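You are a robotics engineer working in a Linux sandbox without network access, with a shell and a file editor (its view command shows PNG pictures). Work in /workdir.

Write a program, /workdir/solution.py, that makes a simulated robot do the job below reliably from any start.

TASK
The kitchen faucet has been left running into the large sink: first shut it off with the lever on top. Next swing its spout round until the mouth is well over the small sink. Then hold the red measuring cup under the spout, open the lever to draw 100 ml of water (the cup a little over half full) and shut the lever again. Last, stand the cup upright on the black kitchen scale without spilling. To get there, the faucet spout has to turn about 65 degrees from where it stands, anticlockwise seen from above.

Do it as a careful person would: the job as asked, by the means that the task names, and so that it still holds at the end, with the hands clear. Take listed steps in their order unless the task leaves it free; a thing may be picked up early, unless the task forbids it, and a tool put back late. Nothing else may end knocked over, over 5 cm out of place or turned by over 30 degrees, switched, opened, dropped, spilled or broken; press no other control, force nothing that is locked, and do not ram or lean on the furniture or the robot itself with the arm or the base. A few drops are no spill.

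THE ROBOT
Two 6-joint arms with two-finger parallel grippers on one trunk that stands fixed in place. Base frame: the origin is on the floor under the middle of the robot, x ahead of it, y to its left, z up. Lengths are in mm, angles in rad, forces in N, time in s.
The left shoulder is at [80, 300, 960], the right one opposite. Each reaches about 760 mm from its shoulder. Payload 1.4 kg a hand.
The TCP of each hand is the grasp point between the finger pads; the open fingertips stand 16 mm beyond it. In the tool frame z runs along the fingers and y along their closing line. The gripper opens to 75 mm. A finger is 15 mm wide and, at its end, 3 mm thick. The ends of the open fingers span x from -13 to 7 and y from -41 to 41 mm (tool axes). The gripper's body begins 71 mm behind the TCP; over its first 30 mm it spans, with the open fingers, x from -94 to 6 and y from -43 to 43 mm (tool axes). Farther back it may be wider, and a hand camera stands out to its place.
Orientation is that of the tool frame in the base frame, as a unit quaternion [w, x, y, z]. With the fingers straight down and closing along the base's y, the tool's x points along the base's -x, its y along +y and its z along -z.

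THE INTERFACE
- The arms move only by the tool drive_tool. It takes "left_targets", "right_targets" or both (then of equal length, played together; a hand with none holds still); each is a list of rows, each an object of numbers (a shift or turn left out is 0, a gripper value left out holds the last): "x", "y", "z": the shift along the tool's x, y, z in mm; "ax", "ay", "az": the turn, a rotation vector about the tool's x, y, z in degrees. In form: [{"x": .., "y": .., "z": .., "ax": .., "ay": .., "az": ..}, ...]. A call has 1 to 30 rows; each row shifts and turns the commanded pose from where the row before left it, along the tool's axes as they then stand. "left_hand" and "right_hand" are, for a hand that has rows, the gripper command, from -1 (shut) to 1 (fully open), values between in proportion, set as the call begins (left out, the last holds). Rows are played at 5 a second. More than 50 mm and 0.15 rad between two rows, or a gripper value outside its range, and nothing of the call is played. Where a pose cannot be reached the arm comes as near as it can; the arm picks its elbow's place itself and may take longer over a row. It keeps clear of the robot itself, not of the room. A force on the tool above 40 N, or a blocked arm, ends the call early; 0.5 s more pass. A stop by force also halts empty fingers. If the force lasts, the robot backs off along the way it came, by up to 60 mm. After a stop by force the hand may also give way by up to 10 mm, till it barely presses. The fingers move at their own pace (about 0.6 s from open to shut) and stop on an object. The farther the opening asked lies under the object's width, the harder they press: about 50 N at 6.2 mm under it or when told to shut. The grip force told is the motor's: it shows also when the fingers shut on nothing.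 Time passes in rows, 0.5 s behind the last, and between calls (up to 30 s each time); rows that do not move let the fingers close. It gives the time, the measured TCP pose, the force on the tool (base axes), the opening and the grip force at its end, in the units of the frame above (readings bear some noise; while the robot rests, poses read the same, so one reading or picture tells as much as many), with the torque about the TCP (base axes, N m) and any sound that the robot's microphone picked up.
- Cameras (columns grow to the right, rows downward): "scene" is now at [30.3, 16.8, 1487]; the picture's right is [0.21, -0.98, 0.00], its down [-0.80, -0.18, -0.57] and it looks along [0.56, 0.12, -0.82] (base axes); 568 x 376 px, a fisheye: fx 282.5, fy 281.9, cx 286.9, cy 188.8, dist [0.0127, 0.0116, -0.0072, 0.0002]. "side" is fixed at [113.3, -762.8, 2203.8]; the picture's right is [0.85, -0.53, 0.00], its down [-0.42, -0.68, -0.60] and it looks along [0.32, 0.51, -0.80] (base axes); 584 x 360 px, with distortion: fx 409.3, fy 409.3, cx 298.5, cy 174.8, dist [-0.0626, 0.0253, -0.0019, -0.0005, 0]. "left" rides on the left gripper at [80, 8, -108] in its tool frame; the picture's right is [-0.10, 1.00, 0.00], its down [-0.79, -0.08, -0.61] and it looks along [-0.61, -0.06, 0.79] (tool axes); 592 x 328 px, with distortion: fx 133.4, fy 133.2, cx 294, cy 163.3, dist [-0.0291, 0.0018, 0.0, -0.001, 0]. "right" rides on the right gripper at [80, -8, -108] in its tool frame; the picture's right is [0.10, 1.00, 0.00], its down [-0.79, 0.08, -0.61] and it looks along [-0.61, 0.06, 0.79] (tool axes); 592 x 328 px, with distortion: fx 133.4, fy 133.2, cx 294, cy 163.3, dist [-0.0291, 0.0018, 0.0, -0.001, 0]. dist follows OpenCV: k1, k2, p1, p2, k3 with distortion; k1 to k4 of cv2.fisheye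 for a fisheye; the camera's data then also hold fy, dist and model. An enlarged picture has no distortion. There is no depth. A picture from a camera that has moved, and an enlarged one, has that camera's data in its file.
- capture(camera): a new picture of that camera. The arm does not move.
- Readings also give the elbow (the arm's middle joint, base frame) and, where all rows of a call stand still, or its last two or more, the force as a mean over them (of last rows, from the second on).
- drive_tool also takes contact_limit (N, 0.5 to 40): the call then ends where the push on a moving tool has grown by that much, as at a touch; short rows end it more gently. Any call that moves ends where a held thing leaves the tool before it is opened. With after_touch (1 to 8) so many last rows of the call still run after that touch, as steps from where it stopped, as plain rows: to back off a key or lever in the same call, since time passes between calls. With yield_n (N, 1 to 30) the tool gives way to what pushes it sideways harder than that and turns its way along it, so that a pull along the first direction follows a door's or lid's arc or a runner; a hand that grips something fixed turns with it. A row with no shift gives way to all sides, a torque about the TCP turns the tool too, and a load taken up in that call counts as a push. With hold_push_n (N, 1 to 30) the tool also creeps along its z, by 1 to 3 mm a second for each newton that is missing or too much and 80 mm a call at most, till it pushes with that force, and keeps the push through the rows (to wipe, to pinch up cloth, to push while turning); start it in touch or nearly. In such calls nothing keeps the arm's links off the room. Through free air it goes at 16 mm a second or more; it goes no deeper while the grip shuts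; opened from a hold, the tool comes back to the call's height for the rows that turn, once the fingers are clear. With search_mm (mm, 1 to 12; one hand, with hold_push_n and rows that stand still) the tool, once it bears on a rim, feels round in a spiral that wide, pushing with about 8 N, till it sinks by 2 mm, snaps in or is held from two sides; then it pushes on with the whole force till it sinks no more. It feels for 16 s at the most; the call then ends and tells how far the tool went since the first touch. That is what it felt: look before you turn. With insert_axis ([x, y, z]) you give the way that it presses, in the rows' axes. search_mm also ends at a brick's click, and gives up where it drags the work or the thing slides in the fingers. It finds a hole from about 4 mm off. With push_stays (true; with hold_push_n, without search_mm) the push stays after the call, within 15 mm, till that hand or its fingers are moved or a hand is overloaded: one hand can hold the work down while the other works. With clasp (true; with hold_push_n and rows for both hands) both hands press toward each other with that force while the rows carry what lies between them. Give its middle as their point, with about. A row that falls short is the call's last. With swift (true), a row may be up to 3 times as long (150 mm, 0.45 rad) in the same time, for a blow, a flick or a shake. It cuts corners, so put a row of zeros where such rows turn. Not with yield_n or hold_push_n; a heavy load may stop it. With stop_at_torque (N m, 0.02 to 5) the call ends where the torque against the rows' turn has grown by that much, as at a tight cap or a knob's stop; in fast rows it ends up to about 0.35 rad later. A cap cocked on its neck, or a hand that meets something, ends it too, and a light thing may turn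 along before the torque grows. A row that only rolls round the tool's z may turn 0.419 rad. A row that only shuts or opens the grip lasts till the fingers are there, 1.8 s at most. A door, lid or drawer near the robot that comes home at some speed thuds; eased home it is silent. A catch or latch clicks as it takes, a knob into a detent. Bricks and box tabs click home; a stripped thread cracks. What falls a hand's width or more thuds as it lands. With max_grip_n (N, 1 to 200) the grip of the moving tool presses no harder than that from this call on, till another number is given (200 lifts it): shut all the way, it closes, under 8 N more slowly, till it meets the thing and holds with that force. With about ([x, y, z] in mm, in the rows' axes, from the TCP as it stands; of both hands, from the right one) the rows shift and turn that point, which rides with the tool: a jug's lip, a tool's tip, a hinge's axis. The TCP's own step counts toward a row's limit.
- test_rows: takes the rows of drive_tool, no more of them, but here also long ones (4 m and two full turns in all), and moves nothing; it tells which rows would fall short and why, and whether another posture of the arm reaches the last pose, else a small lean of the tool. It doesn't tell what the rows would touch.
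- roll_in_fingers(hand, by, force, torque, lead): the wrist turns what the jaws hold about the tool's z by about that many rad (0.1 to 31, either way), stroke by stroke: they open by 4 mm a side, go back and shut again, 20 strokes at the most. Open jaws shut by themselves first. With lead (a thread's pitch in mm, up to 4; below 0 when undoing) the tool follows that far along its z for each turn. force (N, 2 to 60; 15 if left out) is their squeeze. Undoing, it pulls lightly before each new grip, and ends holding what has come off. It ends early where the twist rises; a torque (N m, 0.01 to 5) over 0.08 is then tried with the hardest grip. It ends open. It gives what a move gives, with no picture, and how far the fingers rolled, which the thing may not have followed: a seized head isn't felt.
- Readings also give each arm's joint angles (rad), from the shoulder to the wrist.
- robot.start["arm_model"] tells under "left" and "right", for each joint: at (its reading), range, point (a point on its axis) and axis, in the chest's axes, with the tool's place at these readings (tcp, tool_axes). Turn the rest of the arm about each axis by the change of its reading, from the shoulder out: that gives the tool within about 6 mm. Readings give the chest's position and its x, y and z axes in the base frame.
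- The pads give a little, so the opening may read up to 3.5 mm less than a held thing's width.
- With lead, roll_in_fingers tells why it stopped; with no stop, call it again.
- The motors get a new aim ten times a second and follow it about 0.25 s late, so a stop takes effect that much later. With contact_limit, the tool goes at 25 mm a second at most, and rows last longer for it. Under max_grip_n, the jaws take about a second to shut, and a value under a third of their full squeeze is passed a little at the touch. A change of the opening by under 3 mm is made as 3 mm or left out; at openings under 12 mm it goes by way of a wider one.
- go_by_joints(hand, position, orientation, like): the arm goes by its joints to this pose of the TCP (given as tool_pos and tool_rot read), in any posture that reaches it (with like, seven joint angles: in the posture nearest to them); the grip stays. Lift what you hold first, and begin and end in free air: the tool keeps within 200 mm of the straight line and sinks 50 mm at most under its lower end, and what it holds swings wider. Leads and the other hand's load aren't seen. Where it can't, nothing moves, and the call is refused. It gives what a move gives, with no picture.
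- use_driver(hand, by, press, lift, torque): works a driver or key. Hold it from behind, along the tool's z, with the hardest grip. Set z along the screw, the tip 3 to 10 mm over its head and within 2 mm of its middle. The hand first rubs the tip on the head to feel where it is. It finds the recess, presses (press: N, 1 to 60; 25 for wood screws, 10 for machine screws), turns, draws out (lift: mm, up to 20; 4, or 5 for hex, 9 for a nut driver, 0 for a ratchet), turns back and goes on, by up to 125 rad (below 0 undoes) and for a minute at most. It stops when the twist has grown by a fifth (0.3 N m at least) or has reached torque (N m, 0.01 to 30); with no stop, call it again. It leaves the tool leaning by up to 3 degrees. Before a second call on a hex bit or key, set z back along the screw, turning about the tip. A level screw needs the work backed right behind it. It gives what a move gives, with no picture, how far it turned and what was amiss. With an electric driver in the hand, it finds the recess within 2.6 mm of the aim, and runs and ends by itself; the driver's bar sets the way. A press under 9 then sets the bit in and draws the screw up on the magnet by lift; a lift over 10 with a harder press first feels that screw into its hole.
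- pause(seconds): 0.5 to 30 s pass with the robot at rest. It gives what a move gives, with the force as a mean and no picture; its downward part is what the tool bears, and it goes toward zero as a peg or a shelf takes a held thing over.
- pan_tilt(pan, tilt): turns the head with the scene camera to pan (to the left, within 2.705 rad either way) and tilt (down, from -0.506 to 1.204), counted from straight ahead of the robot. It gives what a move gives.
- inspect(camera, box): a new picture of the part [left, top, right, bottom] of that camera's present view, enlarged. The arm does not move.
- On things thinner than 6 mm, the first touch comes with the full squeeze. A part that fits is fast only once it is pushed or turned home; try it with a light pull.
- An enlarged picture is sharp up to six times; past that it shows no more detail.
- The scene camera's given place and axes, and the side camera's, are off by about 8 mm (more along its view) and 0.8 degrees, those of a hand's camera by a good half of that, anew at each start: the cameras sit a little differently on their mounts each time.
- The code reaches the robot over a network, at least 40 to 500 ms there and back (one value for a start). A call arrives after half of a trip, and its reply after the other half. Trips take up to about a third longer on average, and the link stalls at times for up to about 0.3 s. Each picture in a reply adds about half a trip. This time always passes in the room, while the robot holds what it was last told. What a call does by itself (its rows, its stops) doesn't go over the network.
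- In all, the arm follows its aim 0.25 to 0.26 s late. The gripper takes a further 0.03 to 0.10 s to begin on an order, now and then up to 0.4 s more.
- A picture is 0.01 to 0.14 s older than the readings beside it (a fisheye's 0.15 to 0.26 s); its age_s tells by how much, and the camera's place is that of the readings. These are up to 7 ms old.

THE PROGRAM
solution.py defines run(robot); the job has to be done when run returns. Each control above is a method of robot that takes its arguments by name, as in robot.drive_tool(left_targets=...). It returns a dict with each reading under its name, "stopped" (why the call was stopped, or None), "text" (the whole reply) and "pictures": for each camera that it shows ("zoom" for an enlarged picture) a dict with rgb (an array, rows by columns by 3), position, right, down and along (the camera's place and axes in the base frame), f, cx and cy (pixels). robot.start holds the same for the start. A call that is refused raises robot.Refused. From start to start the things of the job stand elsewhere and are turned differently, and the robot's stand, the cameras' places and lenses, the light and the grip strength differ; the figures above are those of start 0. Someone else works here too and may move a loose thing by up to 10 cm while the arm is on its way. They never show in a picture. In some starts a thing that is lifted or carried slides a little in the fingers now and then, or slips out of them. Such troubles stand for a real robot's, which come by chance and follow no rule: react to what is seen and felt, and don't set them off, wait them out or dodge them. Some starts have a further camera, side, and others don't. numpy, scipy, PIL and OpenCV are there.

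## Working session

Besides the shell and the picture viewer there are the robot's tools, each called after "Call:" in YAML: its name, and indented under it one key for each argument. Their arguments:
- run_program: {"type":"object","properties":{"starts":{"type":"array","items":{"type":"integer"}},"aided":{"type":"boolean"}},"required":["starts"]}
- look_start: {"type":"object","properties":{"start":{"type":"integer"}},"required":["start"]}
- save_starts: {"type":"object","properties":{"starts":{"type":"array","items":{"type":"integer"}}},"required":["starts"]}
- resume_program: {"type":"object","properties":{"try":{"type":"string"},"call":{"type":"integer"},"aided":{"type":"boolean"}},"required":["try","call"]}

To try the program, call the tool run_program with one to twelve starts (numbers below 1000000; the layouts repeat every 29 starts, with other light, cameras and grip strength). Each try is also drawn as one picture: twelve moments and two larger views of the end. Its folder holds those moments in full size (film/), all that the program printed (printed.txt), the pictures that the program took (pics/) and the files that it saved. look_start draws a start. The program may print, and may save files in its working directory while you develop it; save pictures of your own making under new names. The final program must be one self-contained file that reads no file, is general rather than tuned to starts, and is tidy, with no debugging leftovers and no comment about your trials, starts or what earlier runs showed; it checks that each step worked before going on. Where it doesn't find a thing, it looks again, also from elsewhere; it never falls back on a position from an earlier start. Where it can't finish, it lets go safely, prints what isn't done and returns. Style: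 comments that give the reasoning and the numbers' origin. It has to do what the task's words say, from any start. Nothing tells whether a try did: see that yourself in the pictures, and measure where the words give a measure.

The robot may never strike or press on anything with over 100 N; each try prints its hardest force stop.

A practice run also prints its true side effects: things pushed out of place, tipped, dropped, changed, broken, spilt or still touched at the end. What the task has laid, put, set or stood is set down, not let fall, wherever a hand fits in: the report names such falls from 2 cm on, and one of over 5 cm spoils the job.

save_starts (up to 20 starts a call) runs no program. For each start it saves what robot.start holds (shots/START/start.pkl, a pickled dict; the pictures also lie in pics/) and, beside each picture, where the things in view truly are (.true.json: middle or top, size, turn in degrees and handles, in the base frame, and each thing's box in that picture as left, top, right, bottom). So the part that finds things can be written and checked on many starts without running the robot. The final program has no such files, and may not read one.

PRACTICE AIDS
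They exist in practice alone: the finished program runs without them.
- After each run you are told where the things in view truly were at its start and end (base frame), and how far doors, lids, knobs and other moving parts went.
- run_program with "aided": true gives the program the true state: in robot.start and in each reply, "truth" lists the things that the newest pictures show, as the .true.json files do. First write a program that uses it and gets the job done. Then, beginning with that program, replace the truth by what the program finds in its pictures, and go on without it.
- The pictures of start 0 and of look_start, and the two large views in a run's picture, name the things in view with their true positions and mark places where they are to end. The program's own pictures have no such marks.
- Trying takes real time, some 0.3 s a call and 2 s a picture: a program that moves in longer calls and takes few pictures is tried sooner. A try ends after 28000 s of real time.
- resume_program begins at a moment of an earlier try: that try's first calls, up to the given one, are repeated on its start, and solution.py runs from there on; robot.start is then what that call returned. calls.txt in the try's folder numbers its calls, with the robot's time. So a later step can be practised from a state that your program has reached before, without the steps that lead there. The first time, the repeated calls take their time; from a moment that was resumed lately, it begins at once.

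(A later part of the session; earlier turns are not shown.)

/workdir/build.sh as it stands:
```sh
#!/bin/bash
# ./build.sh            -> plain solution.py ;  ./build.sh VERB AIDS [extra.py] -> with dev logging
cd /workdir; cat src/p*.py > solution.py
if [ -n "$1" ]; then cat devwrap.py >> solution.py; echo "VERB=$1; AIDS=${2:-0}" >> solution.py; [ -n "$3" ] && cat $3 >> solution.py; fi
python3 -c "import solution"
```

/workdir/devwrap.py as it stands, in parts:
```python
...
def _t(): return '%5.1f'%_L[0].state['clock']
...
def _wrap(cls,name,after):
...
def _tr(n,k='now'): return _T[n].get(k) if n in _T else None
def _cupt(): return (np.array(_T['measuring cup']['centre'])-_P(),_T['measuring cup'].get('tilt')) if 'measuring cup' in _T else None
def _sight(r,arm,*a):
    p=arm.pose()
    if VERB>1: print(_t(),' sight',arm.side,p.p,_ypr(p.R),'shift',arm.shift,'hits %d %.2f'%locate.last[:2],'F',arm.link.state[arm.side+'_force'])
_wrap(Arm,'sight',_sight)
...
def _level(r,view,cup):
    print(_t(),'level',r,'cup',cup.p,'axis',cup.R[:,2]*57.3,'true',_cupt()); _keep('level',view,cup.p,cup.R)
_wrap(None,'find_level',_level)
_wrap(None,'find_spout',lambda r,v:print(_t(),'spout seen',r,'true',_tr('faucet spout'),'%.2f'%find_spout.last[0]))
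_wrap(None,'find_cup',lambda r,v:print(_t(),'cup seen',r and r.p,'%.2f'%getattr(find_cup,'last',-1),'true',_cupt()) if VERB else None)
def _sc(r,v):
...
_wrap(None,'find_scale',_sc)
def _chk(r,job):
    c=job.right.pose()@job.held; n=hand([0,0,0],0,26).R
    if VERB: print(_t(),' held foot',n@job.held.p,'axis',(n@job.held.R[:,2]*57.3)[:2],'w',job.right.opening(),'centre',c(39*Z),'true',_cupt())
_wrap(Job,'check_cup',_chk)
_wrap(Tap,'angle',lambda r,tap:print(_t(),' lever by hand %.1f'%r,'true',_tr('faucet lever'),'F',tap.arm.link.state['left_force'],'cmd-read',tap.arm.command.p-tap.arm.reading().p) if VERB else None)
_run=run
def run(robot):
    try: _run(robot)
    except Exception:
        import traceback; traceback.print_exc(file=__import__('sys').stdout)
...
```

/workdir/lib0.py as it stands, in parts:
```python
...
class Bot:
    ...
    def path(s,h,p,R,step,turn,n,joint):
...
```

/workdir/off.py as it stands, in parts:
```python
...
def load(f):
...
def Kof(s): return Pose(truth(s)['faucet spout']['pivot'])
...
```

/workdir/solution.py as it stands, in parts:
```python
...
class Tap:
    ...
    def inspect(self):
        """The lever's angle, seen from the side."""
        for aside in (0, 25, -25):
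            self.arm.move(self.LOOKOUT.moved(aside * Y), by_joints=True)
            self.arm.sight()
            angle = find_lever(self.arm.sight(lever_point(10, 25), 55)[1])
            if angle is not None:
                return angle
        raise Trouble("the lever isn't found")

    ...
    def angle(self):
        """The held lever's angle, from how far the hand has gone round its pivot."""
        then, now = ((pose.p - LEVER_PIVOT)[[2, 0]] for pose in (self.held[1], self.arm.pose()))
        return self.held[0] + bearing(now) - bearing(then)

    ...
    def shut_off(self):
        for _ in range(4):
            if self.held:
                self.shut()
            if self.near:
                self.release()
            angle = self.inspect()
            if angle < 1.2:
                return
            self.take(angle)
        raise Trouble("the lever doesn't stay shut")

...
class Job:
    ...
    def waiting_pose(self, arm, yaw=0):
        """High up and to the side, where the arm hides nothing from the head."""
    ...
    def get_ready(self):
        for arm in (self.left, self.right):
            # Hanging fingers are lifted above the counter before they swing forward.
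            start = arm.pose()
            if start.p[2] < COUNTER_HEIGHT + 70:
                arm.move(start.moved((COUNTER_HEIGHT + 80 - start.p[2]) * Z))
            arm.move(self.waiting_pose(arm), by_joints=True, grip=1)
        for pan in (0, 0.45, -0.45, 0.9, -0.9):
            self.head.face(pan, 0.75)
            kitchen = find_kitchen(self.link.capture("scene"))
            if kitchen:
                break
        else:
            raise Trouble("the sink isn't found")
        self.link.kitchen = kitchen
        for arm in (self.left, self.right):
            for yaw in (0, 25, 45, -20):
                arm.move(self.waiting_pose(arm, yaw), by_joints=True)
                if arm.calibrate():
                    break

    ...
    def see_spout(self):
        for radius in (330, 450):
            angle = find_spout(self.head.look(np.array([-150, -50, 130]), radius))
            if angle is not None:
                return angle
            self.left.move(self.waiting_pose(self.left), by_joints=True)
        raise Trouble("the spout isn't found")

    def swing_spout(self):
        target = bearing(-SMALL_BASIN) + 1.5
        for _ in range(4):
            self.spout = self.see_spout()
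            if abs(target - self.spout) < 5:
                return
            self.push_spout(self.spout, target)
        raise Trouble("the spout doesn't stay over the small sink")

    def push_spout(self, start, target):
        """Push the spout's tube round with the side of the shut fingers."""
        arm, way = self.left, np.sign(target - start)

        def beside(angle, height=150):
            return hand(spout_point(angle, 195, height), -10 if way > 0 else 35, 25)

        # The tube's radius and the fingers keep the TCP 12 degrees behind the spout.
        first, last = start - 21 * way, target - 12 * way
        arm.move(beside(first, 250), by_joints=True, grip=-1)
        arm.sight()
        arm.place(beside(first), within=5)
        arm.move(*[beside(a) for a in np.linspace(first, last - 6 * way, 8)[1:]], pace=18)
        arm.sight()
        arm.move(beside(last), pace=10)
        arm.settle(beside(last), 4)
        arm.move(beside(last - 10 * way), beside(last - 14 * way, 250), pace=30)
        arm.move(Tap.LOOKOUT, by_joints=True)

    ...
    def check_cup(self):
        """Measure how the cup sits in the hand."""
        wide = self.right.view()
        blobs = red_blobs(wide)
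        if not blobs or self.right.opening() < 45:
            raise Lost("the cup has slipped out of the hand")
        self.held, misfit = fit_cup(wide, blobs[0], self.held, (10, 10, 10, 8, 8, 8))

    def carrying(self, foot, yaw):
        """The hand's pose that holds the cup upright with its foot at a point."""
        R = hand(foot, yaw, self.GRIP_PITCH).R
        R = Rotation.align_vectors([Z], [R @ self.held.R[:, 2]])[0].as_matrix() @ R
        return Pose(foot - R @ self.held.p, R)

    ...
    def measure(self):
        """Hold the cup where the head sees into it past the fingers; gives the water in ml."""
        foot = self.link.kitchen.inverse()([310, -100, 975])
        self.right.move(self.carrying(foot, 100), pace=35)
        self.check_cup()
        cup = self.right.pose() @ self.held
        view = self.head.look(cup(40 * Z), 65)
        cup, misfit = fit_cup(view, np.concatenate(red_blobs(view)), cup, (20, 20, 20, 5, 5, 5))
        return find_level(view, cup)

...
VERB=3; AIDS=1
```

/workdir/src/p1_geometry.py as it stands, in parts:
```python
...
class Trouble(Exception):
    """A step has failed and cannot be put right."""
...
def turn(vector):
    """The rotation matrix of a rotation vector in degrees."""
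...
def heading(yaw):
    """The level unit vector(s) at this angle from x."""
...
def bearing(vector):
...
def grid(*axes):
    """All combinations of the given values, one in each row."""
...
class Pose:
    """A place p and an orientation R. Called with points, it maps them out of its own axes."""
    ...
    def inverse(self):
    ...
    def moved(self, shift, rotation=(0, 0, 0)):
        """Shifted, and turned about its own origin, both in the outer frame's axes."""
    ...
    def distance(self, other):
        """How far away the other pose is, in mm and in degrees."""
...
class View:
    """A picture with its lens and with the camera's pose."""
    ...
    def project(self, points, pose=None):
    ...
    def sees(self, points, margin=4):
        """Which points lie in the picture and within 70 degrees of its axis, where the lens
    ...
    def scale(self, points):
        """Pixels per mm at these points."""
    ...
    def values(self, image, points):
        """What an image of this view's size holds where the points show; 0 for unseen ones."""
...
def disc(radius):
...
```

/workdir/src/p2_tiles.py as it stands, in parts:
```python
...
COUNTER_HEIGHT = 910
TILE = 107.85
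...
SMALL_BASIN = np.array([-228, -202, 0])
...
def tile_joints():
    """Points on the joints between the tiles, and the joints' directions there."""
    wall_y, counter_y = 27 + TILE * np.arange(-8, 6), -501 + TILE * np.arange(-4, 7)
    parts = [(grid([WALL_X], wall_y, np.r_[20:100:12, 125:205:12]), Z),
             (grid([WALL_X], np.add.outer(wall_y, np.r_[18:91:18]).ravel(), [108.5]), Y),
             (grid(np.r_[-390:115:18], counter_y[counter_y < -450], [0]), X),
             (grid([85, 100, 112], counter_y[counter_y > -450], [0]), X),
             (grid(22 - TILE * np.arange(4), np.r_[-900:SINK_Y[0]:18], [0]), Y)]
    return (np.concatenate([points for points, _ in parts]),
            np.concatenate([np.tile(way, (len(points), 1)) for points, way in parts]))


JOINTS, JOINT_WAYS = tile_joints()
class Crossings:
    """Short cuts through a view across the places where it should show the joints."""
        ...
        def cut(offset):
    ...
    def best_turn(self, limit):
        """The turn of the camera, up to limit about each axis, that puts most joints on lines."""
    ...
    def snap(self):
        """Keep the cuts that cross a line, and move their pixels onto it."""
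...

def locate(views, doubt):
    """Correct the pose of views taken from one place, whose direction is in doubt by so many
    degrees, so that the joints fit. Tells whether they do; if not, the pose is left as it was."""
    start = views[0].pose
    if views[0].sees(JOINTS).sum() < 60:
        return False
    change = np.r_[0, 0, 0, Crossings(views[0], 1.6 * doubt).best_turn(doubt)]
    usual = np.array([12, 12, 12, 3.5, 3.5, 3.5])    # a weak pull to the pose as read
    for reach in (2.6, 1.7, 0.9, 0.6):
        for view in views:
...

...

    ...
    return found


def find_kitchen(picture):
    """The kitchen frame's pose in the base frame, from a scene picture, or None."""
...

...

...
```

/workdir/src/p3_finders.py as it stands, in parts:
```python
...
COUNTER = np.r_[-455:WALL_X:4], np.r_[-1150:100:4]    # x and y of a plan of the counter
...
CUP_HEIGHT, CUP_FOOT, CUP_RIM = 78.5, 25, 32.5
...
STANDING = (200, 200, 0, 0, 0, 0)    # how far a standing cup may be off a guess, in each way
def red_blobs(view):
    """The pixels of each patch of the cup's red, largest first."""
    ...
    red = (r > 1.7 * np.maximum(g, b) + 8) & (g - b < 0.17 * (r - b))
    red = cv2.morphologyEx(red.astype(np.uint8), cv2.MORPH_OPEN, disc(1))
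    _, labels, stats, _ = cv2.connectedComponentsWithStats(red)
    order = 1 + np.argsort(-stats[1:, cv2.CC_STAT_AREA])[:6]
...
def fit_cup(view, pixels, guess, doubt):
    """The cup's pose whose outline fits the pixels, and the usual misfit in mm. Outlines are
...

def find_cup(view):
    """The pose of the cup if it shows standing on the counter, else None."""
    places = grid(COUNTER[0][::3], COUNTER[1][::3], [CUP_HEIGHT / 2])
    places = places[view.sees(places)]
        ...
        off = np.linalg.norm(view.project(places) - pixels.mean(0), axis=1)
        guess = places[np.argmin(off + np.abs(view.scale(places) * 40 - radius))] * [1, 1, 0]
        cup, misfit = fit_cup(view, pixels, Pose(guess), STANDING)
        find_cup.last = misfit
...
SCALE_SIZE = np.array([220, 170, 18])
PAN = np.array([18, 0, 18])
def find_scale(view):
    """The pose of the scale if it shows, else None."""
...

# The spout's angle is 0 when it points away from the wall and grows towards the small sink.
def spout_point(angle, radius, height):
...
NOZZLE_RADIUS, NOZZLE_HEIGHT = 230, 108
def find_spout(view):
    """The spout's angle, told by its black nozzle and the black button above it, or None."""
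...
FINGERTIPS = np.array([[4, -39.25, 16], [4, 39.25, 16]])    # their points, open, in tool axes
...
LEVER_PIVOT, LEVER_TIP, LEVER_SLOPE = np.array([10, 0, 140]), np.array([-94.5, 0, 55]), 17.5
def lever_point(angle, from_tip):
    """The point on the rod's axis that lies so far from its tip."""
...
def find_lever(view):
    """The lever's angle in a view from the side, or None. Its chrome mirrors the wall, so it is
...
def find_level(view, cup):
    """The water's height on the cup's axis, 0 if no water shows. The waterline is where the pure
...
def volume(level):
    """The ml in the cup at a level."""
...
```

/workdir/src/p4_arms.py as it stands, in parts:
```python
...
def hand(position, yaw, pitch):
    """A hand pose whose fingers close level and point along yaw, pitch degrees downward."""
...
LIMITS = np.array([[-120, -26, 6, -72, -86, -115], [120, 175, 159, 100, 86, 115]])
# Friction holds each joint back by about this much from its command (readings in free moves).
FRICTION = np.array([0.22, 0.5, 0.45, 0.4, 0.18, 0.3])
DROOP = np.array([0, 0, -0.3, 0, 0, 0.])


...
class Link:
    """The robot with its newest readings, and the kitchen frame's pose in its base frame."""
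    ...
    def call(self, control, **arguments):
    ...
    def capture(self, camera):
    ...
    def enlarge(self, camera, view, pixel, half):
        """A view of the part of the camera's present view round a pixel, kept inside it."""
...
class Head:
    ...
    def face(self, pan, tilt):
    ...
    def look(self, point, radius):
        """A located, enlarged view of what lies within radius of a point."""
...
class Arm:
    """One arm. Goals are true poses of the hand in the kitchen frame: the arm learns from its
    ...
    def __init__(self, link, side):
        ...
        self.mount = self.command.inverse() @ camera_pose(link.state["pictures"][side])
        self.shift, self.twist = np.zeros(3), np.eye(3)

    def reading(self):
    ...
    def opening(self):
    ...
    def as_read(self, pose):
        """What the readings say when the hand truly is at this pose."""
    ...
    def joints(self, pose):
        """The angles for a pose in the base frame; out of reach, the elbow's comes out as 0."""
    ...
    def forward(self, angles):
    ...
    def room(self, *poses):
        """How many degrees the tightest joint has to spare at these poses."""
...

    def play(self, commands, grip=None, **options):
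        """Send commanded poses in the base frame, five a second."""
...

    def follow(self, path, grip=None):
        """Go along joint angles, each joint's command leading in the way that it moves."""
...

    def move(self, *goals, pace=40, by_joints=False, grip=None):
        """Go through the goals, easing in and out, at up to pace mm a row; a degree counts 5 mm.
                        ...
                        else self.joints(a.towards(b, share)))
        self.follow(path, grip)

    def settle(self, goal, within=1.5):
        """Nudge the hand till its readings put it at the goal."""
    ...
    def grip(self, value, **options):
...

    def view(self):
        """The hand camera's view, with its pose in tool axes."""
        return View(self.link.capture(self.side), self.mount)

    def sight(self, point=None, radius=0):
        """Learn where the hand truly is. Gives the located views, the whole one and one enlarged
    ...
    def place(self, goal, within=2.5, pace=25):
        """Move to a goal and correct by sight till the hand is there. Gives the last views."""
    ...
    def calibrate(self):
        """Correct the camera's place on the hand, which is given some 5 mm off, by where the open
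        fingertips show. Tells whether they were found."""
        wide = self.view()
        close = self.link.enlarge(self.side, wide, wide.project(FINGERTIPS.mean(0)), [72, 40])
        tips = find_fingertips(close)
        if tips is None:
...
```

View /workdir/v/a.png

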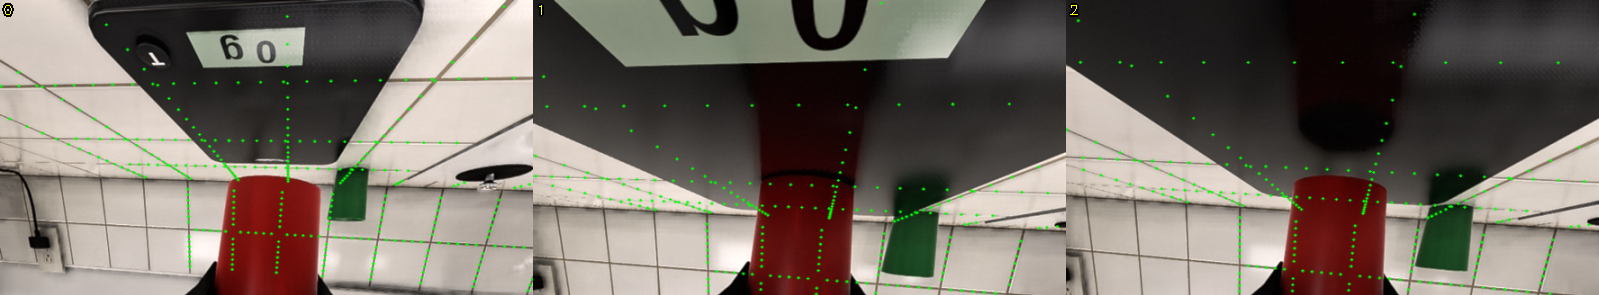

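```bash
cd /workdir && python3 - <<'EOF'
s=open('src/p2_tiles.py').read()
i=s.index('def locate('); j=s.index('def find_kitchen')
s=s[:i]+'''def fit_joints(views, start, rotation):
    """From a pose and a first turn of it, the pose that fits the joints in these views, and which
    of the lines that were found it hits."""
    change = np.r_[0, 0, 0, rotation]
    usual = np.array([12, 12, 12, 3.5, 3.5, 3.5])    # a weak pull to the pose as it was thought
    for reach in (2.6, 1.7, 0.9, 0.6):
        for view in views:
            view.pose = start.moved(change[:3], change[3:])
        cuts = [Crossings(view, reach).snap() for view in views]

        def misses(c):
            pose = start.moved(c[:3], c[3:])
            return np.concatenate([cut.misses(pose) for cut in cuts] + [c / usual])

        fit = least_squares(misses, change, loss="cauchy", f_scale=max(0.5, cuts[0].reach / 5),
                            x_scale=usual)
        change = fit.x
    return start.moved(change[:3], change[3:]), np.abs(fit.fun[:-6]) < 0.7


def locate(views, doubt):
    """Correct the pose of views taken from one place, whose direction is in doubt by so many
    degrees, so that the joints fit. Tells whether they do; if not, the pose is left as it was."""
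    start = views[0].pose
    if views[0].sees(JOINTS).sum() < 60:
        return False
    # At a grazing angle the joints crowd and can mislead the search, so no turn is tried too.
    turns = Crossings(views[0], 1.6 * doubt).best_turn(doubt), np.zeros(3)
    pose, hits = max((fit_joints(views, start, t) for t in turns), key=lambda fit: fit[1].sum())
    found = hits.sum() >= 60 and hits.mean() > 0.75    # right fits hit 85 to 98 in 100
    for view in views:
        view.pose = pose if found else start
    locate.last = (hits.sum(), hits.mean(), pose.p - start.p)
    return found


'''+s[j:]
s=s.replace("27 + TILE * np.arange(-8, 6)","27 + TILE * np.arange(-10, 6)")
open('src/p2_tiles.py','w').write(s)

s=open('src/p3_finders.py').read()
s=s.replace('''    red = cv2.morphologyEx(red.astype(np.uint8), cv2.MORPH_OPEN, disc(1))
    _, labels''','''    if red.any():
        red &= r > 0.4 * np.percentile(r[red], 90)    # not its dim mirror image in the scale
    red = cv2.morphologyEx(red.astype(np.uint8), cv2.MORPH_OPEN, disc(1))
    _, labels''')
s=s.replace('''def find_cup(view):
    """The pose of the cup if it shows standing on the counter, else None."""
    places = grid(COUNTER[0][::3], COUNTER[1][::3], [CUP_HEIGHT / 2])''','''def find_cup(view, floor=0):
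    """The pose of the cup if it shows standing at this height, else None."""
    places = grid(COUNTER[0][::3], COUNTER[1][::3], [floor + CUP_HEIGHT / 2])''')
s=s.replace('''        guess = places[np.argmin(off + np.abs(view.scale(places) * 40 - radius))] * [1, 1, 0]
        cup, misfit = fit_cup(view, pixels, Pose(guess), STANDING)''','''        middle = places[np.argmin(off + np.abs(view.scale(places) * 40 - radius))]
        cup, misfit = fit_cup(view, pixels, Pose([*middle[:2], floor]), STANDING)''')
s=s.replace('''# The spout's angle is 0''','''def find_clutter(view):
    """Points of the counter on which other coloured things stand, such as a green cup."""
    r, g, b = np.moveaxis(view.rgb.astype(np.float32), -1, 0)
    coloured = (np.ptp(view.rgb, axis=-1) > 0.45 * view.rgb.max(-1) + 5) & (r < 1.3 * g)
    coloured = cv2.morphologyEx(coloured.astype(np.uint8), cv2.MORPH_OPEN, disc(3))
    plan = grid(COUNTER[0][::2], COUNTER[1][::2], [0])
    return plan[view.values(coloured, plan + 3 * Z) * view.values(coloured, plan + 25 * Z) > 0.5]


# The spout's angle is 0''')
open('src/p3_finders.py','w').write(s)

s=open('src/p4_arms.py').read()
s=s.replace('''FRICTION = np.array([0.22, 0.5, 0.45, 0.4, 0.18, 0.3])
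DROOP = np.array([0, 0, -0.3, 0, 0, 0.])
''','''# The figures are kept low, because too much lead makes a joint hunt.
FRICTION = np.array([0.2, 0.42, 0.4, 0.3, 0.15, 0.25])
''')
s=s.replace('''        self.shift, self.twist = np.zeros(3), np.eye(3)
''','''        self.shift, self.twist = np.zeros(3), np.eye(3)    # from the readings to the truth
        self.ways = np.zeros(6)     # which way each joint went last, from -1 to 1
        self.droop = np.zeros(6)    # the further lead that the load has been found to need
''')
i=s.index('    def follow('); j=s.index('    def move(')
s=s[:i]+'''    def led(self, angles):
        """The command that brings the joints to these angles."""
        return self.forward(np.clip(angles + self.droop + self.ways * FRICTION, *LIMITS))

    def follow(self, path, grip=None, touching=False):
        """Go along joint angles. Unless the hand touches something, what is missing at the end is
        the soft joints' sag, and is added to later commands."""
        commands, before = [], self.joints(self.reading())
        for angles in path:
            step = angles - before
            self.ways += np.minimum(np.abs(step) / 0.25, 1) * (np.sign(step) - self.ways)
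            commands.append(self.led(angles))
            before = angles
        self.play(commands, grip)
        if not touching:
            missing = np.clip(before, *LIMITS) - self.joints(self.reading())
            self.droop = np.clip(self.droop + 0.7 * np.clip(missing, -1.5, 1.5), -4, 4)

'''+s[j:]
s=s.replace("by_joints=False, grip=None):","by_joints=False, **options):").replace("        self.follow(path, grip)\n","        self.follow(path, **options)\n")
s=s.replace('''    def view(self):
        """The hand camera's view, with its pose in tool axes."""
        return View(self.link.capture(self.side), self.mount)
''','''    def view(self, point, half):
        """The hand camera's view, enlarged round a point; point and pose are in tool axes."""
        wide = View(self.link.capture(self.side), self.mount)
        return self.link.enlarge(self.side, wide, wide.project(point), half)
''')
s=s.replace('''        wide = self.view()
        close = self.link.enlarge(self.side, wide, wide.project(FINGERTIPS.mean(0)), [72, 40])
''','''        close = self.view(FINGERTIPS.mean(0), [72, 40])
''')
open('src/p4_arms.py','w').write(s)
EOF
cat > src/p5_job.py <<'EOF'
# ---------------------------------------------------------------------------------- the faucet

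class Faucet:
    """The left hand's work: the lever and the spout."""

    # The hand waits above the faucet. It goes down to the lever in the lever's own plane, because
    # its camera hangs as low as the spout.
    LOOKOUT, ABOVE = hand([-200, 110, 290], -30, 10), hand([-170, 0, 290], 0, 0)
    HALF_OPEN = 0.3    # 49 mm between the fingers
    SHUT = 1.5         # the lever counts as shut below this; water starts at about 4 degrees

    def __init__(self, arm, head):
        self.arm, self.head = arm, head
        self.grip = None     # while the lever is held: its angle and the hand's pose at the pinch
        self.down = False    # whether the hand is down at the lever
        self.lead = {1: 0.0, -1: 0.0}    # how far the aim has to lead the lever, up and down
        self.opened_to = 6.5             # about 18 ml a second
        self.spout = None

    def see_lever(self):
        for aside in (0, 25, -25):
            self.arm.move(self.LOOKOUT.moved(aside * Y), by_joints=True)
            self.arm.sight()
            angle = find_lever(self.arm.sight(lever_point(10, 25), 55)[1])
            if angle is not None:
                return angle
        raise Trouble("the lever isn't found")

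    def pinch(self, angle):
        """Take the rod by its sides, 10 mm from the tip. Tells whether it is held."""
        # The fingers point a little upward, which keeps the wrist low and in reach.
        goal = hand(lever_point(angle, 10), 0, -12 + 0.4 * angle)
        self.arm.move(self.ABOVE, by_joints=True, grip=self.HALF_OPEN)
        self.arm.sight()
        self.down = True
        self.arm.place(goal.moved(-45 * X), within=6)
        self.arm.place(goal, within=2.5)
        self.arm.grip(-1)
        if 10 < self.arm.opening() < 22:    # the rod is 15 mm thick there
            self.arm.sight()
            self.grip = angle, self.arm.pose()
        return self.grip is not None

    def angle(self):
        """The held lever's angle, from how far the hand has gone round its pivot."""
        then, now = ((pose.p - LEVER_PIVOT)[[2, 0]] for pose in (self.grip[1], self.arm.pose()))
        return self.grip[0] + bearing(now) - bearing(then)

    def joints_for(self, angle, way):
        """The joint angles that drive the held lever to an angle, going up (1) or down (-1)."""
        lead = way * self.lead[way]
        change, pose = angle + lead - self.grip[0], self.grip[1]
        # Part of the lead is upright: along x the nearly stretched arm would press too hard.
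        position = LEVER_PIVOT + turn(change * Y) @ (pose.p - LEVER_PIVOT) + 1.5 * lead * Z
        return self.arm.joints(self.arm.as_read(Pose(position, turn(0.4 * change * Y) @ pose.R)))

    def drive(self, angles, way):
        self.arm.follow([self.joints_for(a, way) for a in angles], touching=True)

    def turn_to(self, target):
        """Turn the held lever, leading it more until it gets there or meets its stop."""
        angle = self.angle()
        way = 1 if target > angle + 1 else -1
        self.drive(np.linspace(angle, target, int(abs(target - angle) / 3) + 2)[1:], way)
        for _ in range(9):
            self.arm.sight()
            before, angle = angle, self.angle()
            short = way * (target - angle)
            stopped = way < 0 and angle < 1 and abs(angle - before) < 0.15
            if short < 0.4 or stopped or self.lead[way] > 16:
                break
            self.lead[way] += np.clip(short, 1.5 if way < 0 else 0, 4)
            self.drive([target], way)
        return angle

    def let_go(self):
        """Shut the lever if it is held, and take the hand away from it."""
        if self.grip:
            self.turn_to(-0.5)
            self.arm.ways[:] = 0    # with no lead left, the hand doesn't jump as it opens
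            self.arm.play([self.arm.led(self.arm.joints(self.arm.reading()))])
        if self.down:
            self.arm.grip(self.HALF_OPEN)
            self.grip = None
            self.arm.move(self.arm.pose().moved(-50 * X), self.ABOVE, pace=30)
            self.down = False

    def shut_off(self):
        for _ in range(4):
            self.let_go()
            angle = self.see_lever()
            if angle < self.SHUT:
                return
            self.pinch(angle)
        raise Trouble("the lever doesn't stay shut")

    def take_hold(self):
        """Pinch the shut lever and learn, short of where water starts, how hard it opens."""
        for _ in range(3):
            self.let_go()
            if self.pinch(self.see_lever()):
                self.lead[1] += 2.5 - self.turn_to(2.5)
                self.turn_to(-0.5)
                return
        raise Trouble("the lever can't be gripped")

    def draw(self, rows):
        """Open the lever for so many rows and shut it, in one call: the network can't stretch it."""
        middle = self.opened_to / 2
        up = [self.joints_for(a, 1) for a in [middle] + [self.opened_to] * rows]
        self.arm.follow(up + [self.joints_for(a, -1) for a in (middle, -1)], touching=True)
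        if self.angle() > 2 and self.turn_to(-0.5) > 2:
            raise Trouble("the lever doesn't shut")

    def see_spout(self):
        for radius in (330, 450):
            self.spout = find_spout(self.head.look(np.array([-150, -50, 130]), radius))
            if self.spout is not None:
                return self.spout
            self.arm.move(self.arm.waiting_pose(), by_joints=True)
        raise Trouble("the spout isn't found")

    def swing_spout(self):
        """Bring the spout to point at the small basin's middle."""
        target = bearing(-SMALL_BASIN) + 1.5
        for _ in range(4):
            if self.see_spout() > target - 4:
                return
            self.push_spout(self.spout, target)
        raise Trouble("the spout doesn't stay over the small sink")

    def push_spout(self, start, target):
        """Push the spout's tube round with the side of the shut fingers."""
        arm = self.arm

        def beside(angle):
            return hand(spout_point(angle, 195, 150), -10, 25)

        def above(angle):
            return hand(spout_point(angle, 200, 235), -10, 8)

        # The tube's radius and the fingertips keep the TCP 12 degrees behind the spout.
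        first, last = start - 21, target - 12
        arm.move(self.LOOKOUT, above(first), by_joints=True, grip=-1)
        arm.sight()
        arm.place(beside(first), within=6)
        aim = max(last - 5, first)
        arm.move(*[beside(a) for a in np.linspace(first, aim, 8)[1:]], pace=18, touching=True)
        for _ in range(5):
            arm.sight()
            short = last - bearing(-arm.pose().p)
            if short < 1:
                break
            aim += min(short, 8)
            arm.move(beside(aim), pace=10, touching=True)
        reached = bearing(-arm.pose().p)
        arm.move(beside(reached - 10), above(reached - 14), pace=30)
        arm.move(self.LOOKOUT, by_joints=True)


# ------------------------------------------------------------------------------------- the cup

class Lost(Trouble):
    """The cup is no longer well in the hand."""


class Cup:
    """The right hand's work with the cup."""

    # The cup is taken from the side, 56 mm above its foot. With the fingers pointing 26 degrees
    # down, the camera under the hand stays 17 mm above the counter.
    GRIP_HEIGHT, GRIP_PITCH = 56, 26
    CARRY_HEIGHT = 95    # of the cup's foot: above the other things on the counter

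    def __init__(self, arm, head):
        self.arm, self.head = arm, head
        self.held = None        # while the cup is held: its pose in tool axes
        self.bias = Pose()      # from the outline's fit in the hand camera to that pose
        self.unloaded = None    # the arm's droop without the cup
        self.scale, self.clutter = None, np.zeros((0, 3))

    def survey(self):
        """Look over the counter, note where the scale and other things are, and give the view."""
        view = self.head.look(np.array([-200, -650, 0]), 480)
        self.scale, self.clutter = find_scale(view) or self.scale, find_clutter(view)
        return view

    def search(self):
        """Find the standing cup, from the head; the arm moves aside in case it hides the cup."""
        for yaw, aside in ((0, 0), (-35, -130), (40, 260)):
            self.arm.move(self.arm.waiting_pose(yaw, aside), by_joints=True, grip=1)
            view = self.survey()
            cup = self.standing(view)
            if cup:
                return cup
        raise Trouble("the red cup isn't found standing on the counter")

    def on_scale(self, point, margin):
        return self.scale and (np.abs(self.scale.inverse()(point)[:2]) < SCALE_SIZE[:2] / 2 - margin).all()

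    def standing(self, view):
        """The cup's pose if the view shows it standing on the scale or on the counter."""
        cup = find_cup(view, SCALE_SIZE[2])
        if cup and self.on_scale(cup.p, 10):
            return cup
        return find_cup(view)

    def approach(self, foot, yaw):
        """The hand's poses on the way to a cup at foot: above and before it, before it, round it."""
        return [hand(foot + (self.GRIP_HEIGHT + up) * Z - back * heading(yaw), yaw, self.GRIP_PITCH)
                for back, up in ((115, 80), (70, 8), (0, 0))]

    def choose_yaw(self, foot):
        """From which way the hand goes to a cup at foot: in reach, clear of other things, and
        otherwise straight from the shoulder."""
        straight = bearing(self.arm.link.kitchen(foot) - self.arm.base) - bearing(self.arm.link.kitchen.R[:, 0])
        slab = np.zeros((0, 3))
        if self.scale and foot[2] < SCALE_SIZE[2] / 2:
            slab = self.scale(grid(np.r_[-1:1.1:0.1], np.r_[-1:1.1:0.1], [0]) * SCALE_SIZE / 2)

        def cost(yaw):
            def overlap(points, ahead, behind, half_width):
                x, y, _ = ((points - foot) @ turn(yaw * Z)).T
                gap = np.maximum(np.maximum(x - ahead, -behind - x), np.abs(y) - half_width)
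                return np.max(20 - gap, initial=0)

            # The hand is 110 mm wide; only its camera, 130 mm behind the TCP, is as low as the scale.
            touch = overlap(self.clutter, 16, 260, 55) + overlap(slab, -115, 220, 22)
            return abs(yaw - straight) + 4 * touch + 30 * max(0, 6 - self.arm.room(*self.approach(foot, yaw)))

        return min(straight + np.r_[-60:61:5], key=cost)

    def reach_for(self, cup):
        """Bring the open fingers round the cup, looking at it on the way. Gives its pose and the
        hand's yaw, or None where the cup has been moved or is lost from sight."""
        yaw = self.choose_yaw(cup.p)
        self.arm.move(self.approach(cup.p, yaw)[0], by_joints=True, grip=1)
        for stage, leeway in ((1, 30), (2, 15), (2, 8), (2, 5), (2, 5)):
            seen = self.standing(self.arm.sight()[0])
            if not seen or cup.distance(seen)[0] > leeway:
                break
            cup, goal = seen, self.approach(seen.p, yaw)[stage]
            if stage == 2 and self.arm.pose().distance(goal)[0] < 3.5:
                return cup, yaw
            self.arm.move(goal, pace=20)
            self.arm.settle(goal, 2)
        self.back_off(cup.p, yaw)
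        return None

    def back_off(self, foot, yaw):
        far, near, _ = self.approach(foot, yaw)
        now = self.arm.pose()
        self.arm.move(*([near, far] if now.p[2] < near.p[2] + 30 else [far]), pace=20, grip=1)

    def pick_up(self):
        for _ in range(5):
            found = self.reach_for(self.search())
            if not found:
                continue
            cup, yaw = found
            self.unloaded = self.arm.droop.copy()
            self.arm.grip(-1, max_grip_n=20)    # thin plastic; 20 N carry it full
            if 54 < self.arm.opening() < 69:    # it is 61 to 64 mm wide there
                break
            self.arm.grip(1)
            self.back_off(cup.p, yaw)
        else:
            raise Trouble("the cup can't be gripped")
        # As it still stands, the cup is known to be upright: that corrects later looks at it.
        wide = self.arm.sight()[0]
        self.held = self.arm.pose().inverse() @ (self.standing(wide) or cup)
        self.bias = self.see_held().inverse() @ self.held
        self.arm.move(self.carrying(cup.p + 45 * Z, yaw),
                      self.carrying([*cup.p[:2], self.CARRY_HEIGHT] - 55 * heading(yaw), yaw), pace=25)
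        self.check()

    def see_held(self):
        view = self.arm.view(self.held(35 * Z), [150, 83])
        blobs = red_blobs(view)
        if self.arm.opening() > 45 and blobs:
            cup, misfit = fit_cup(view, blobs[0], self.held, (15, 15, 15, 15, 15, 15))
            self.see_last = misfit
            return cup
        self.held = None
        raise Lost("the cup has slipped out of the hand")

    def check(self):
        """See that the cup is still held, and how it now sits in the fingers."""
        self.held = self.see_held() @ self.bias

    def carrying(self, foot, yaw):
        """The hand's pose that holds the cup upright with its foot at a point."""
        R = hand(foot, yaw, self.GRIP_PITCH).R
        R = Rotation.align_vectors([Z], [R @ self.held.R[:, 2]])[0].as_matrix() @ R
        return Pose(foot - R @ self.held.p, R)

    def way_under(self, spout):
        """The hand's poses above the sink, before the spout and under it."""
        nozzle = spout_point(spout, NOZZLE_RADIUS, 0)
        yaw = bearing(nozzle - self.arm.link.kitchen.inverse()(self.arm.base))
        # A flatter hand reaches farther and keeps the gripper's body from the spout; the cup then
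        # leans 12 degrees or more, which half a cup bears. Its mouth is held 83 mm under the nozzle.
        for pitch, short in ((14, 0), (12, 3), (10, 6), (8, 10), (6, 14)):
            R = hand(nozzle, yaw, pitch).R
            under = Pose(nozzle + 25 * Z - short * heading(yaw) - R @ self.held(CUP_HEIGHT * Z), R)
            if self.arm.room(under) > 8:
                break
        return (self.carrying(nozzle - 130 * heading(yaw) + 75 * Z, yaw),
                under.moved(25 * Z - 60 * heading(yaw)), under)

    def hold_under(self, spout):
        above = self.way_under(spout)[0]
        self.arm.move(above, pace=35)
        self.check()
        self.arm.sight()
        self.arm.move(*self.way_under(spout)[1:], pace=25)
        self.check()
        self.arm.place(self.way_under(spout)[2], within=6)

    def leave(self, spout):
        self.arm.move(*self.way_under(spout)[1::-1], pace=25)
        self.check()

    def measure(self):
        """Hold the cup where the head sees into it past the fingers; gives the water in ml."""
        foot = self.arm.link.kitchen.inverse()([310, -100, 975])
        self.arm.move(self.carrying(foot, 100), pace=35)
        self.check()
        self.arm.sight()
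        cup = self.arm.pose() @ self.held
        view = self.head.look(cup(40 * Z), 65)
        cup, misfit = fit_cup(view, np.concatenate(red_blobs(view)), cup, (20, 20, 20, 0.5, 0.5, 0))
        return volume(find_level(view, cup))

    def set_down(self, foot, yaw):
        """Lower the cup till it stands, let go and draw the hand back."""
        arm = self.arm
        arm.move(self.carrying(foot + 45 * Z, yaw), pace=25)
        self.check()
        arm.place(self.carrying(foot + 12 * Z, yaw), within=4, pace=15)
        self.check()
        # Without the lead for its weight, and aimed 6 mm too low, the cup bears with about 1 N.
        arm.droop = self.unloaded
        arm.move(self.carrying(foot - 6 * Z, yaw), pace=5, touching=True)
        arm.sight()
        self.gap = (arm.pose() @ self.held).p - foot
        arm.grip(1)
        self.held = None
        self.back_off(foot, yaw)

    def put_on_scale(self, spout):
        arm = self.arm
        arm.move(self.way_under(spout)[0], pace=35)    # there the arm doesn't hide the scale
        self.check()
        self.survey()
        for _ in range(4):
            pan = self.scale(PAN)
            yaw = self.choose_yaw(pan)
            arm.move(self.carrying([*pan[:2], self.CARRY_HEIGHT] - 110 * heading(yaw), yaw), pace=35)
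            self.check()
            self.scale = find_scale(arm.sight()[0]) or self.scale
            if np.linalg.norm(self.scale(PAN) - pan) < 15:
                break
        self.set_down(self.scale(PAN), yaw)
        arm.move(arm.waiting_pose(), by_joints=True)
        self.head.look(pan + [-30, 0, 20], 130)


# ------------------------------------------------------------------------------------- the job

def get_ready(link, head, arms):
    """Raise the arms, find the kitchen and calibrate the hand cameras."""
    for arm in arms:
        # Hanging fingers are lifted above the counter before they swing forward.
        start = arm.pose()
        if start.p[2] < COUNTER_HEIGHT + 70:
            arm.move(start.moved((COUNTER_HEIGHT + 80 - start.p[2]) * Z))
        arm.move(arm.waiting_pose(), by_joints=True, grip=1)
    for pan in (0, 0.45, -0.45, 0.9, -0.9):
        head.face(pan, 0.75)
        kitchen = find_kitchen(link.capture("scene"))
        if kitchen:
            break
    else:
        raise Trouble("the sink isn't found")
    link.kitchen = kitchen
    for arm in arms:
        for yaw in (25, 45, -20):
            if arm.calibrate():
                break
            arm.move(arm.waiting_pose(yaw), by_joints=True)


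def fill(faucet, cup):
    water, per_row = 0, None
    for _ in range(8):
        cup.hold_under(faucet.spout)
        if not faucet.grip:
            faucet.take_hold()
        missing = 100 - water
        rows = 13 if per_row is None else max(1, round(0.95 * missing / per_row - 0.5))
        faucet.draw(rows)
        faucet.arm.link.call("pause", seconds=2)
        cup.leave(faucet.spout)
        before, water = water, cup.measure()
        print(f"the cup holds {water:.0f} ml", rows)
        if water > 95:
            break
        per_row = (water - before) / (rows + 0.5)
    faucet.shut_off()


def run(robot):
    link = Link(robot)
    head, left, right = Head(link), Arm(link, "left"), Arm(link, "right")
    faucet, cup = Faucet(left, head), Cup(right, head)
    get_ready(link, head, (left, right))
    faucet.shut_off()
    faucet.swing_spout()
    cup.pick_up()
    fill(faucet, cup)
    cup.put_on_scale(faucet.spout)
EOF
python3 - <<'EOF'
s=open('/workdir/src/p4_arms.py').read()
s=s.replace('''    def play(self''','''    def waiting_pose(self, yaw=0, aside=0):
        """High up and to the side, where the arm hides little from the head."""
        side = np.sign(self.base[1])
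        return self.link.kitchen.inverse() @ hand([330, side * 470 + aside, 1180], side * 25 + yaw, 25)

    def play(self''')
open('/workdir/src/p4_arms.py','w').write(s)
s=open('/workdir/devwrap.py').read()
i=s.index('def _chk'); j=s.index('_run=run')
s=s[:i]+'''def _chk(r,job):
    c=job.arm.pose()@job.held; n=hand([0,0,0],0,26).R
    if VERB: print(_t(),' held foot',n@job.held.p,'axis',(n@job.held.R[:,2]*57.3)[:2],'w',job.arm.opening(),'fit %.2f'%job.see_last,'centre',c(39*Z),'true',_cupt())
_wrap(Cup,'check',_chk)
_wrap(Cup,'choose_yaw',lambda r,c,foot:print(_t(),'yaw %.0f'%r,'straight %.0f'%bearing(c.arm.link.kitchen(foot)-c.arm.base),'clutter',len(c.clutter),c.clutter.mean(0) if len(c.clutter) else '') if VERB else None)
_wrap(Cup,'set_down',lambda r,c,*a:print(_t(),'set down gap',c.gap))
_wrap(Faucet,'angle',lambda r,tap:print(_t(),' lever by hand %.1f'%r,'true',_tr('faucet lever'),'F',tap.arm.link.state['left_force'],'lead %.1f %.1f'%(tap.lead[1],tap.lead[-1])) if VERB>1 else None)
_wrap(Faucet,'let_go',lambda r,tap:print(_t(),'leads %.1f %.1f'%(tap.lead[1],tap.lead[-1])) if tap.lead[-1] else None)
'''+s[j:]
s=s.replace("lambda r,v:print(_t(),'cup seen'","lambda r,v,z=0:None if z and not r else print(_t(),'cup seen'").replace("if VERB>1: print(_t(),' sight'","if VERB>2 or locate.last[1]<.82 or locate.last[0]<150: print(_t(),' sight'")
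s=s.replace("print(_t(),'level',r,","print(_t(),'level',r,'%.2f'%find_level.last[1].max(),")
open('/workdir/devwrap.py','w').write(s)
EOF
cat > lg.sh <<'EOF'
#!/bin/bash
# lg.sh run [grep pattern]
sed 's/  */ /g; s/array//g; s/np.float64//g; s/\[ /[/g; s/ \]/]/g' runs/$1/printed.txt | grep -E "${2:-.}" | cut -c1-${3:-170}
EOF
chmod +x lg.sh; ./build.sh 3 1; python3 - <<'EOF'
import sys; sys.path.insert(0,'/workdir')
from off import *
class Rb: start=pickle.load(open('shots/0/start.pkl','rb'))
L=Link(Rb); B=Arm(L,'left')
for s in(0,3,7,15,24,27):
    L.kitchen=Kof(s); print(s,[round(B.room(p)) for p in (Faucet.LOOKOUT,Faucet.LOOKOUT.moved(25*Y),Faucet.ABOVE,hand(lever_point(20,10),0,-4),hand(lever_point(0,10),0,-12),hand(spout_point(-43,200,235),-10,8),hand(spout_point(-43,195,150),-10,25),hand(spout_point(33,195,150),-10,25),hand(spout_point(17,200,235),-10,8))])
A=Arm(L,'right'); print([round(A.room(A.waiting_pose(y,a))) for y,a in ((0,0),(-35,-130),(40,260),(25,0),(45,0),(-20,0))])
EOF
```

```text
0 [20, 13, 50, 11, 44, 37, 23, 34, 58]
3 [38, 35, 66, 45, 42, 57, 49, 55, 72]
7 [44, 41, 63, 42, 43, 60, 53, 48, 69]
15 [18, -6, 66, 45, 42, 43, 32, 61, 73]
24 [63, 65, 45, 25, 46, 70, 63, -6, 47]
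27 [35, 32, 75, 59, 36, 60, 64, 70, 69]
[45, 50, 41, 34, 6, 44]
```

```bash
cd /workdir && python3 - <<'EOF'
s=open('src/p5_job.py').read()
s=s.replace("hand([-200, 110, 290], -30, 10)","hand([-220, 115, 285], -30, 8)").replace("for aside in (0, 25, -25):","for aside in (0, -25, -45):")
s=s.replace('''            return hand(spout_point(angle, 195, 150), -10, 25)
''','''            point = spout_point(angle, 195, 150)
            return hand(point, min(-10, arm.straight(point) + 8), 25)
''')
s=s.replace("straight = bearing(self.arm.link.kitchen(foot) - self.arm.base) - bearing(self.arm.link.kitchen.R[:, 0])","straight = self.arm.straight(foot)")
s=s.replace("yaw = bearing(nozzle - self.arm.link.kitchen.inverse()(self.arm.base))","yaw = self.arm.straight(nozzle)")
open('src/p5_job.py','w').write(s)
s=open('src/p4_arms.py').read()
s=s.replace('''    def waiting_pose(''','''    def straight(self, point):
        """The yaw at which the arm points straight at a point, and reaches farthest."""
        return bearing(point - self.link.kitchen.inverse()(self.base))

    def waiting_pose(''')
open('src/p4_arms.py','w').write(s)
EOF
./build.sh 3 0
```

```text
(no output)
```

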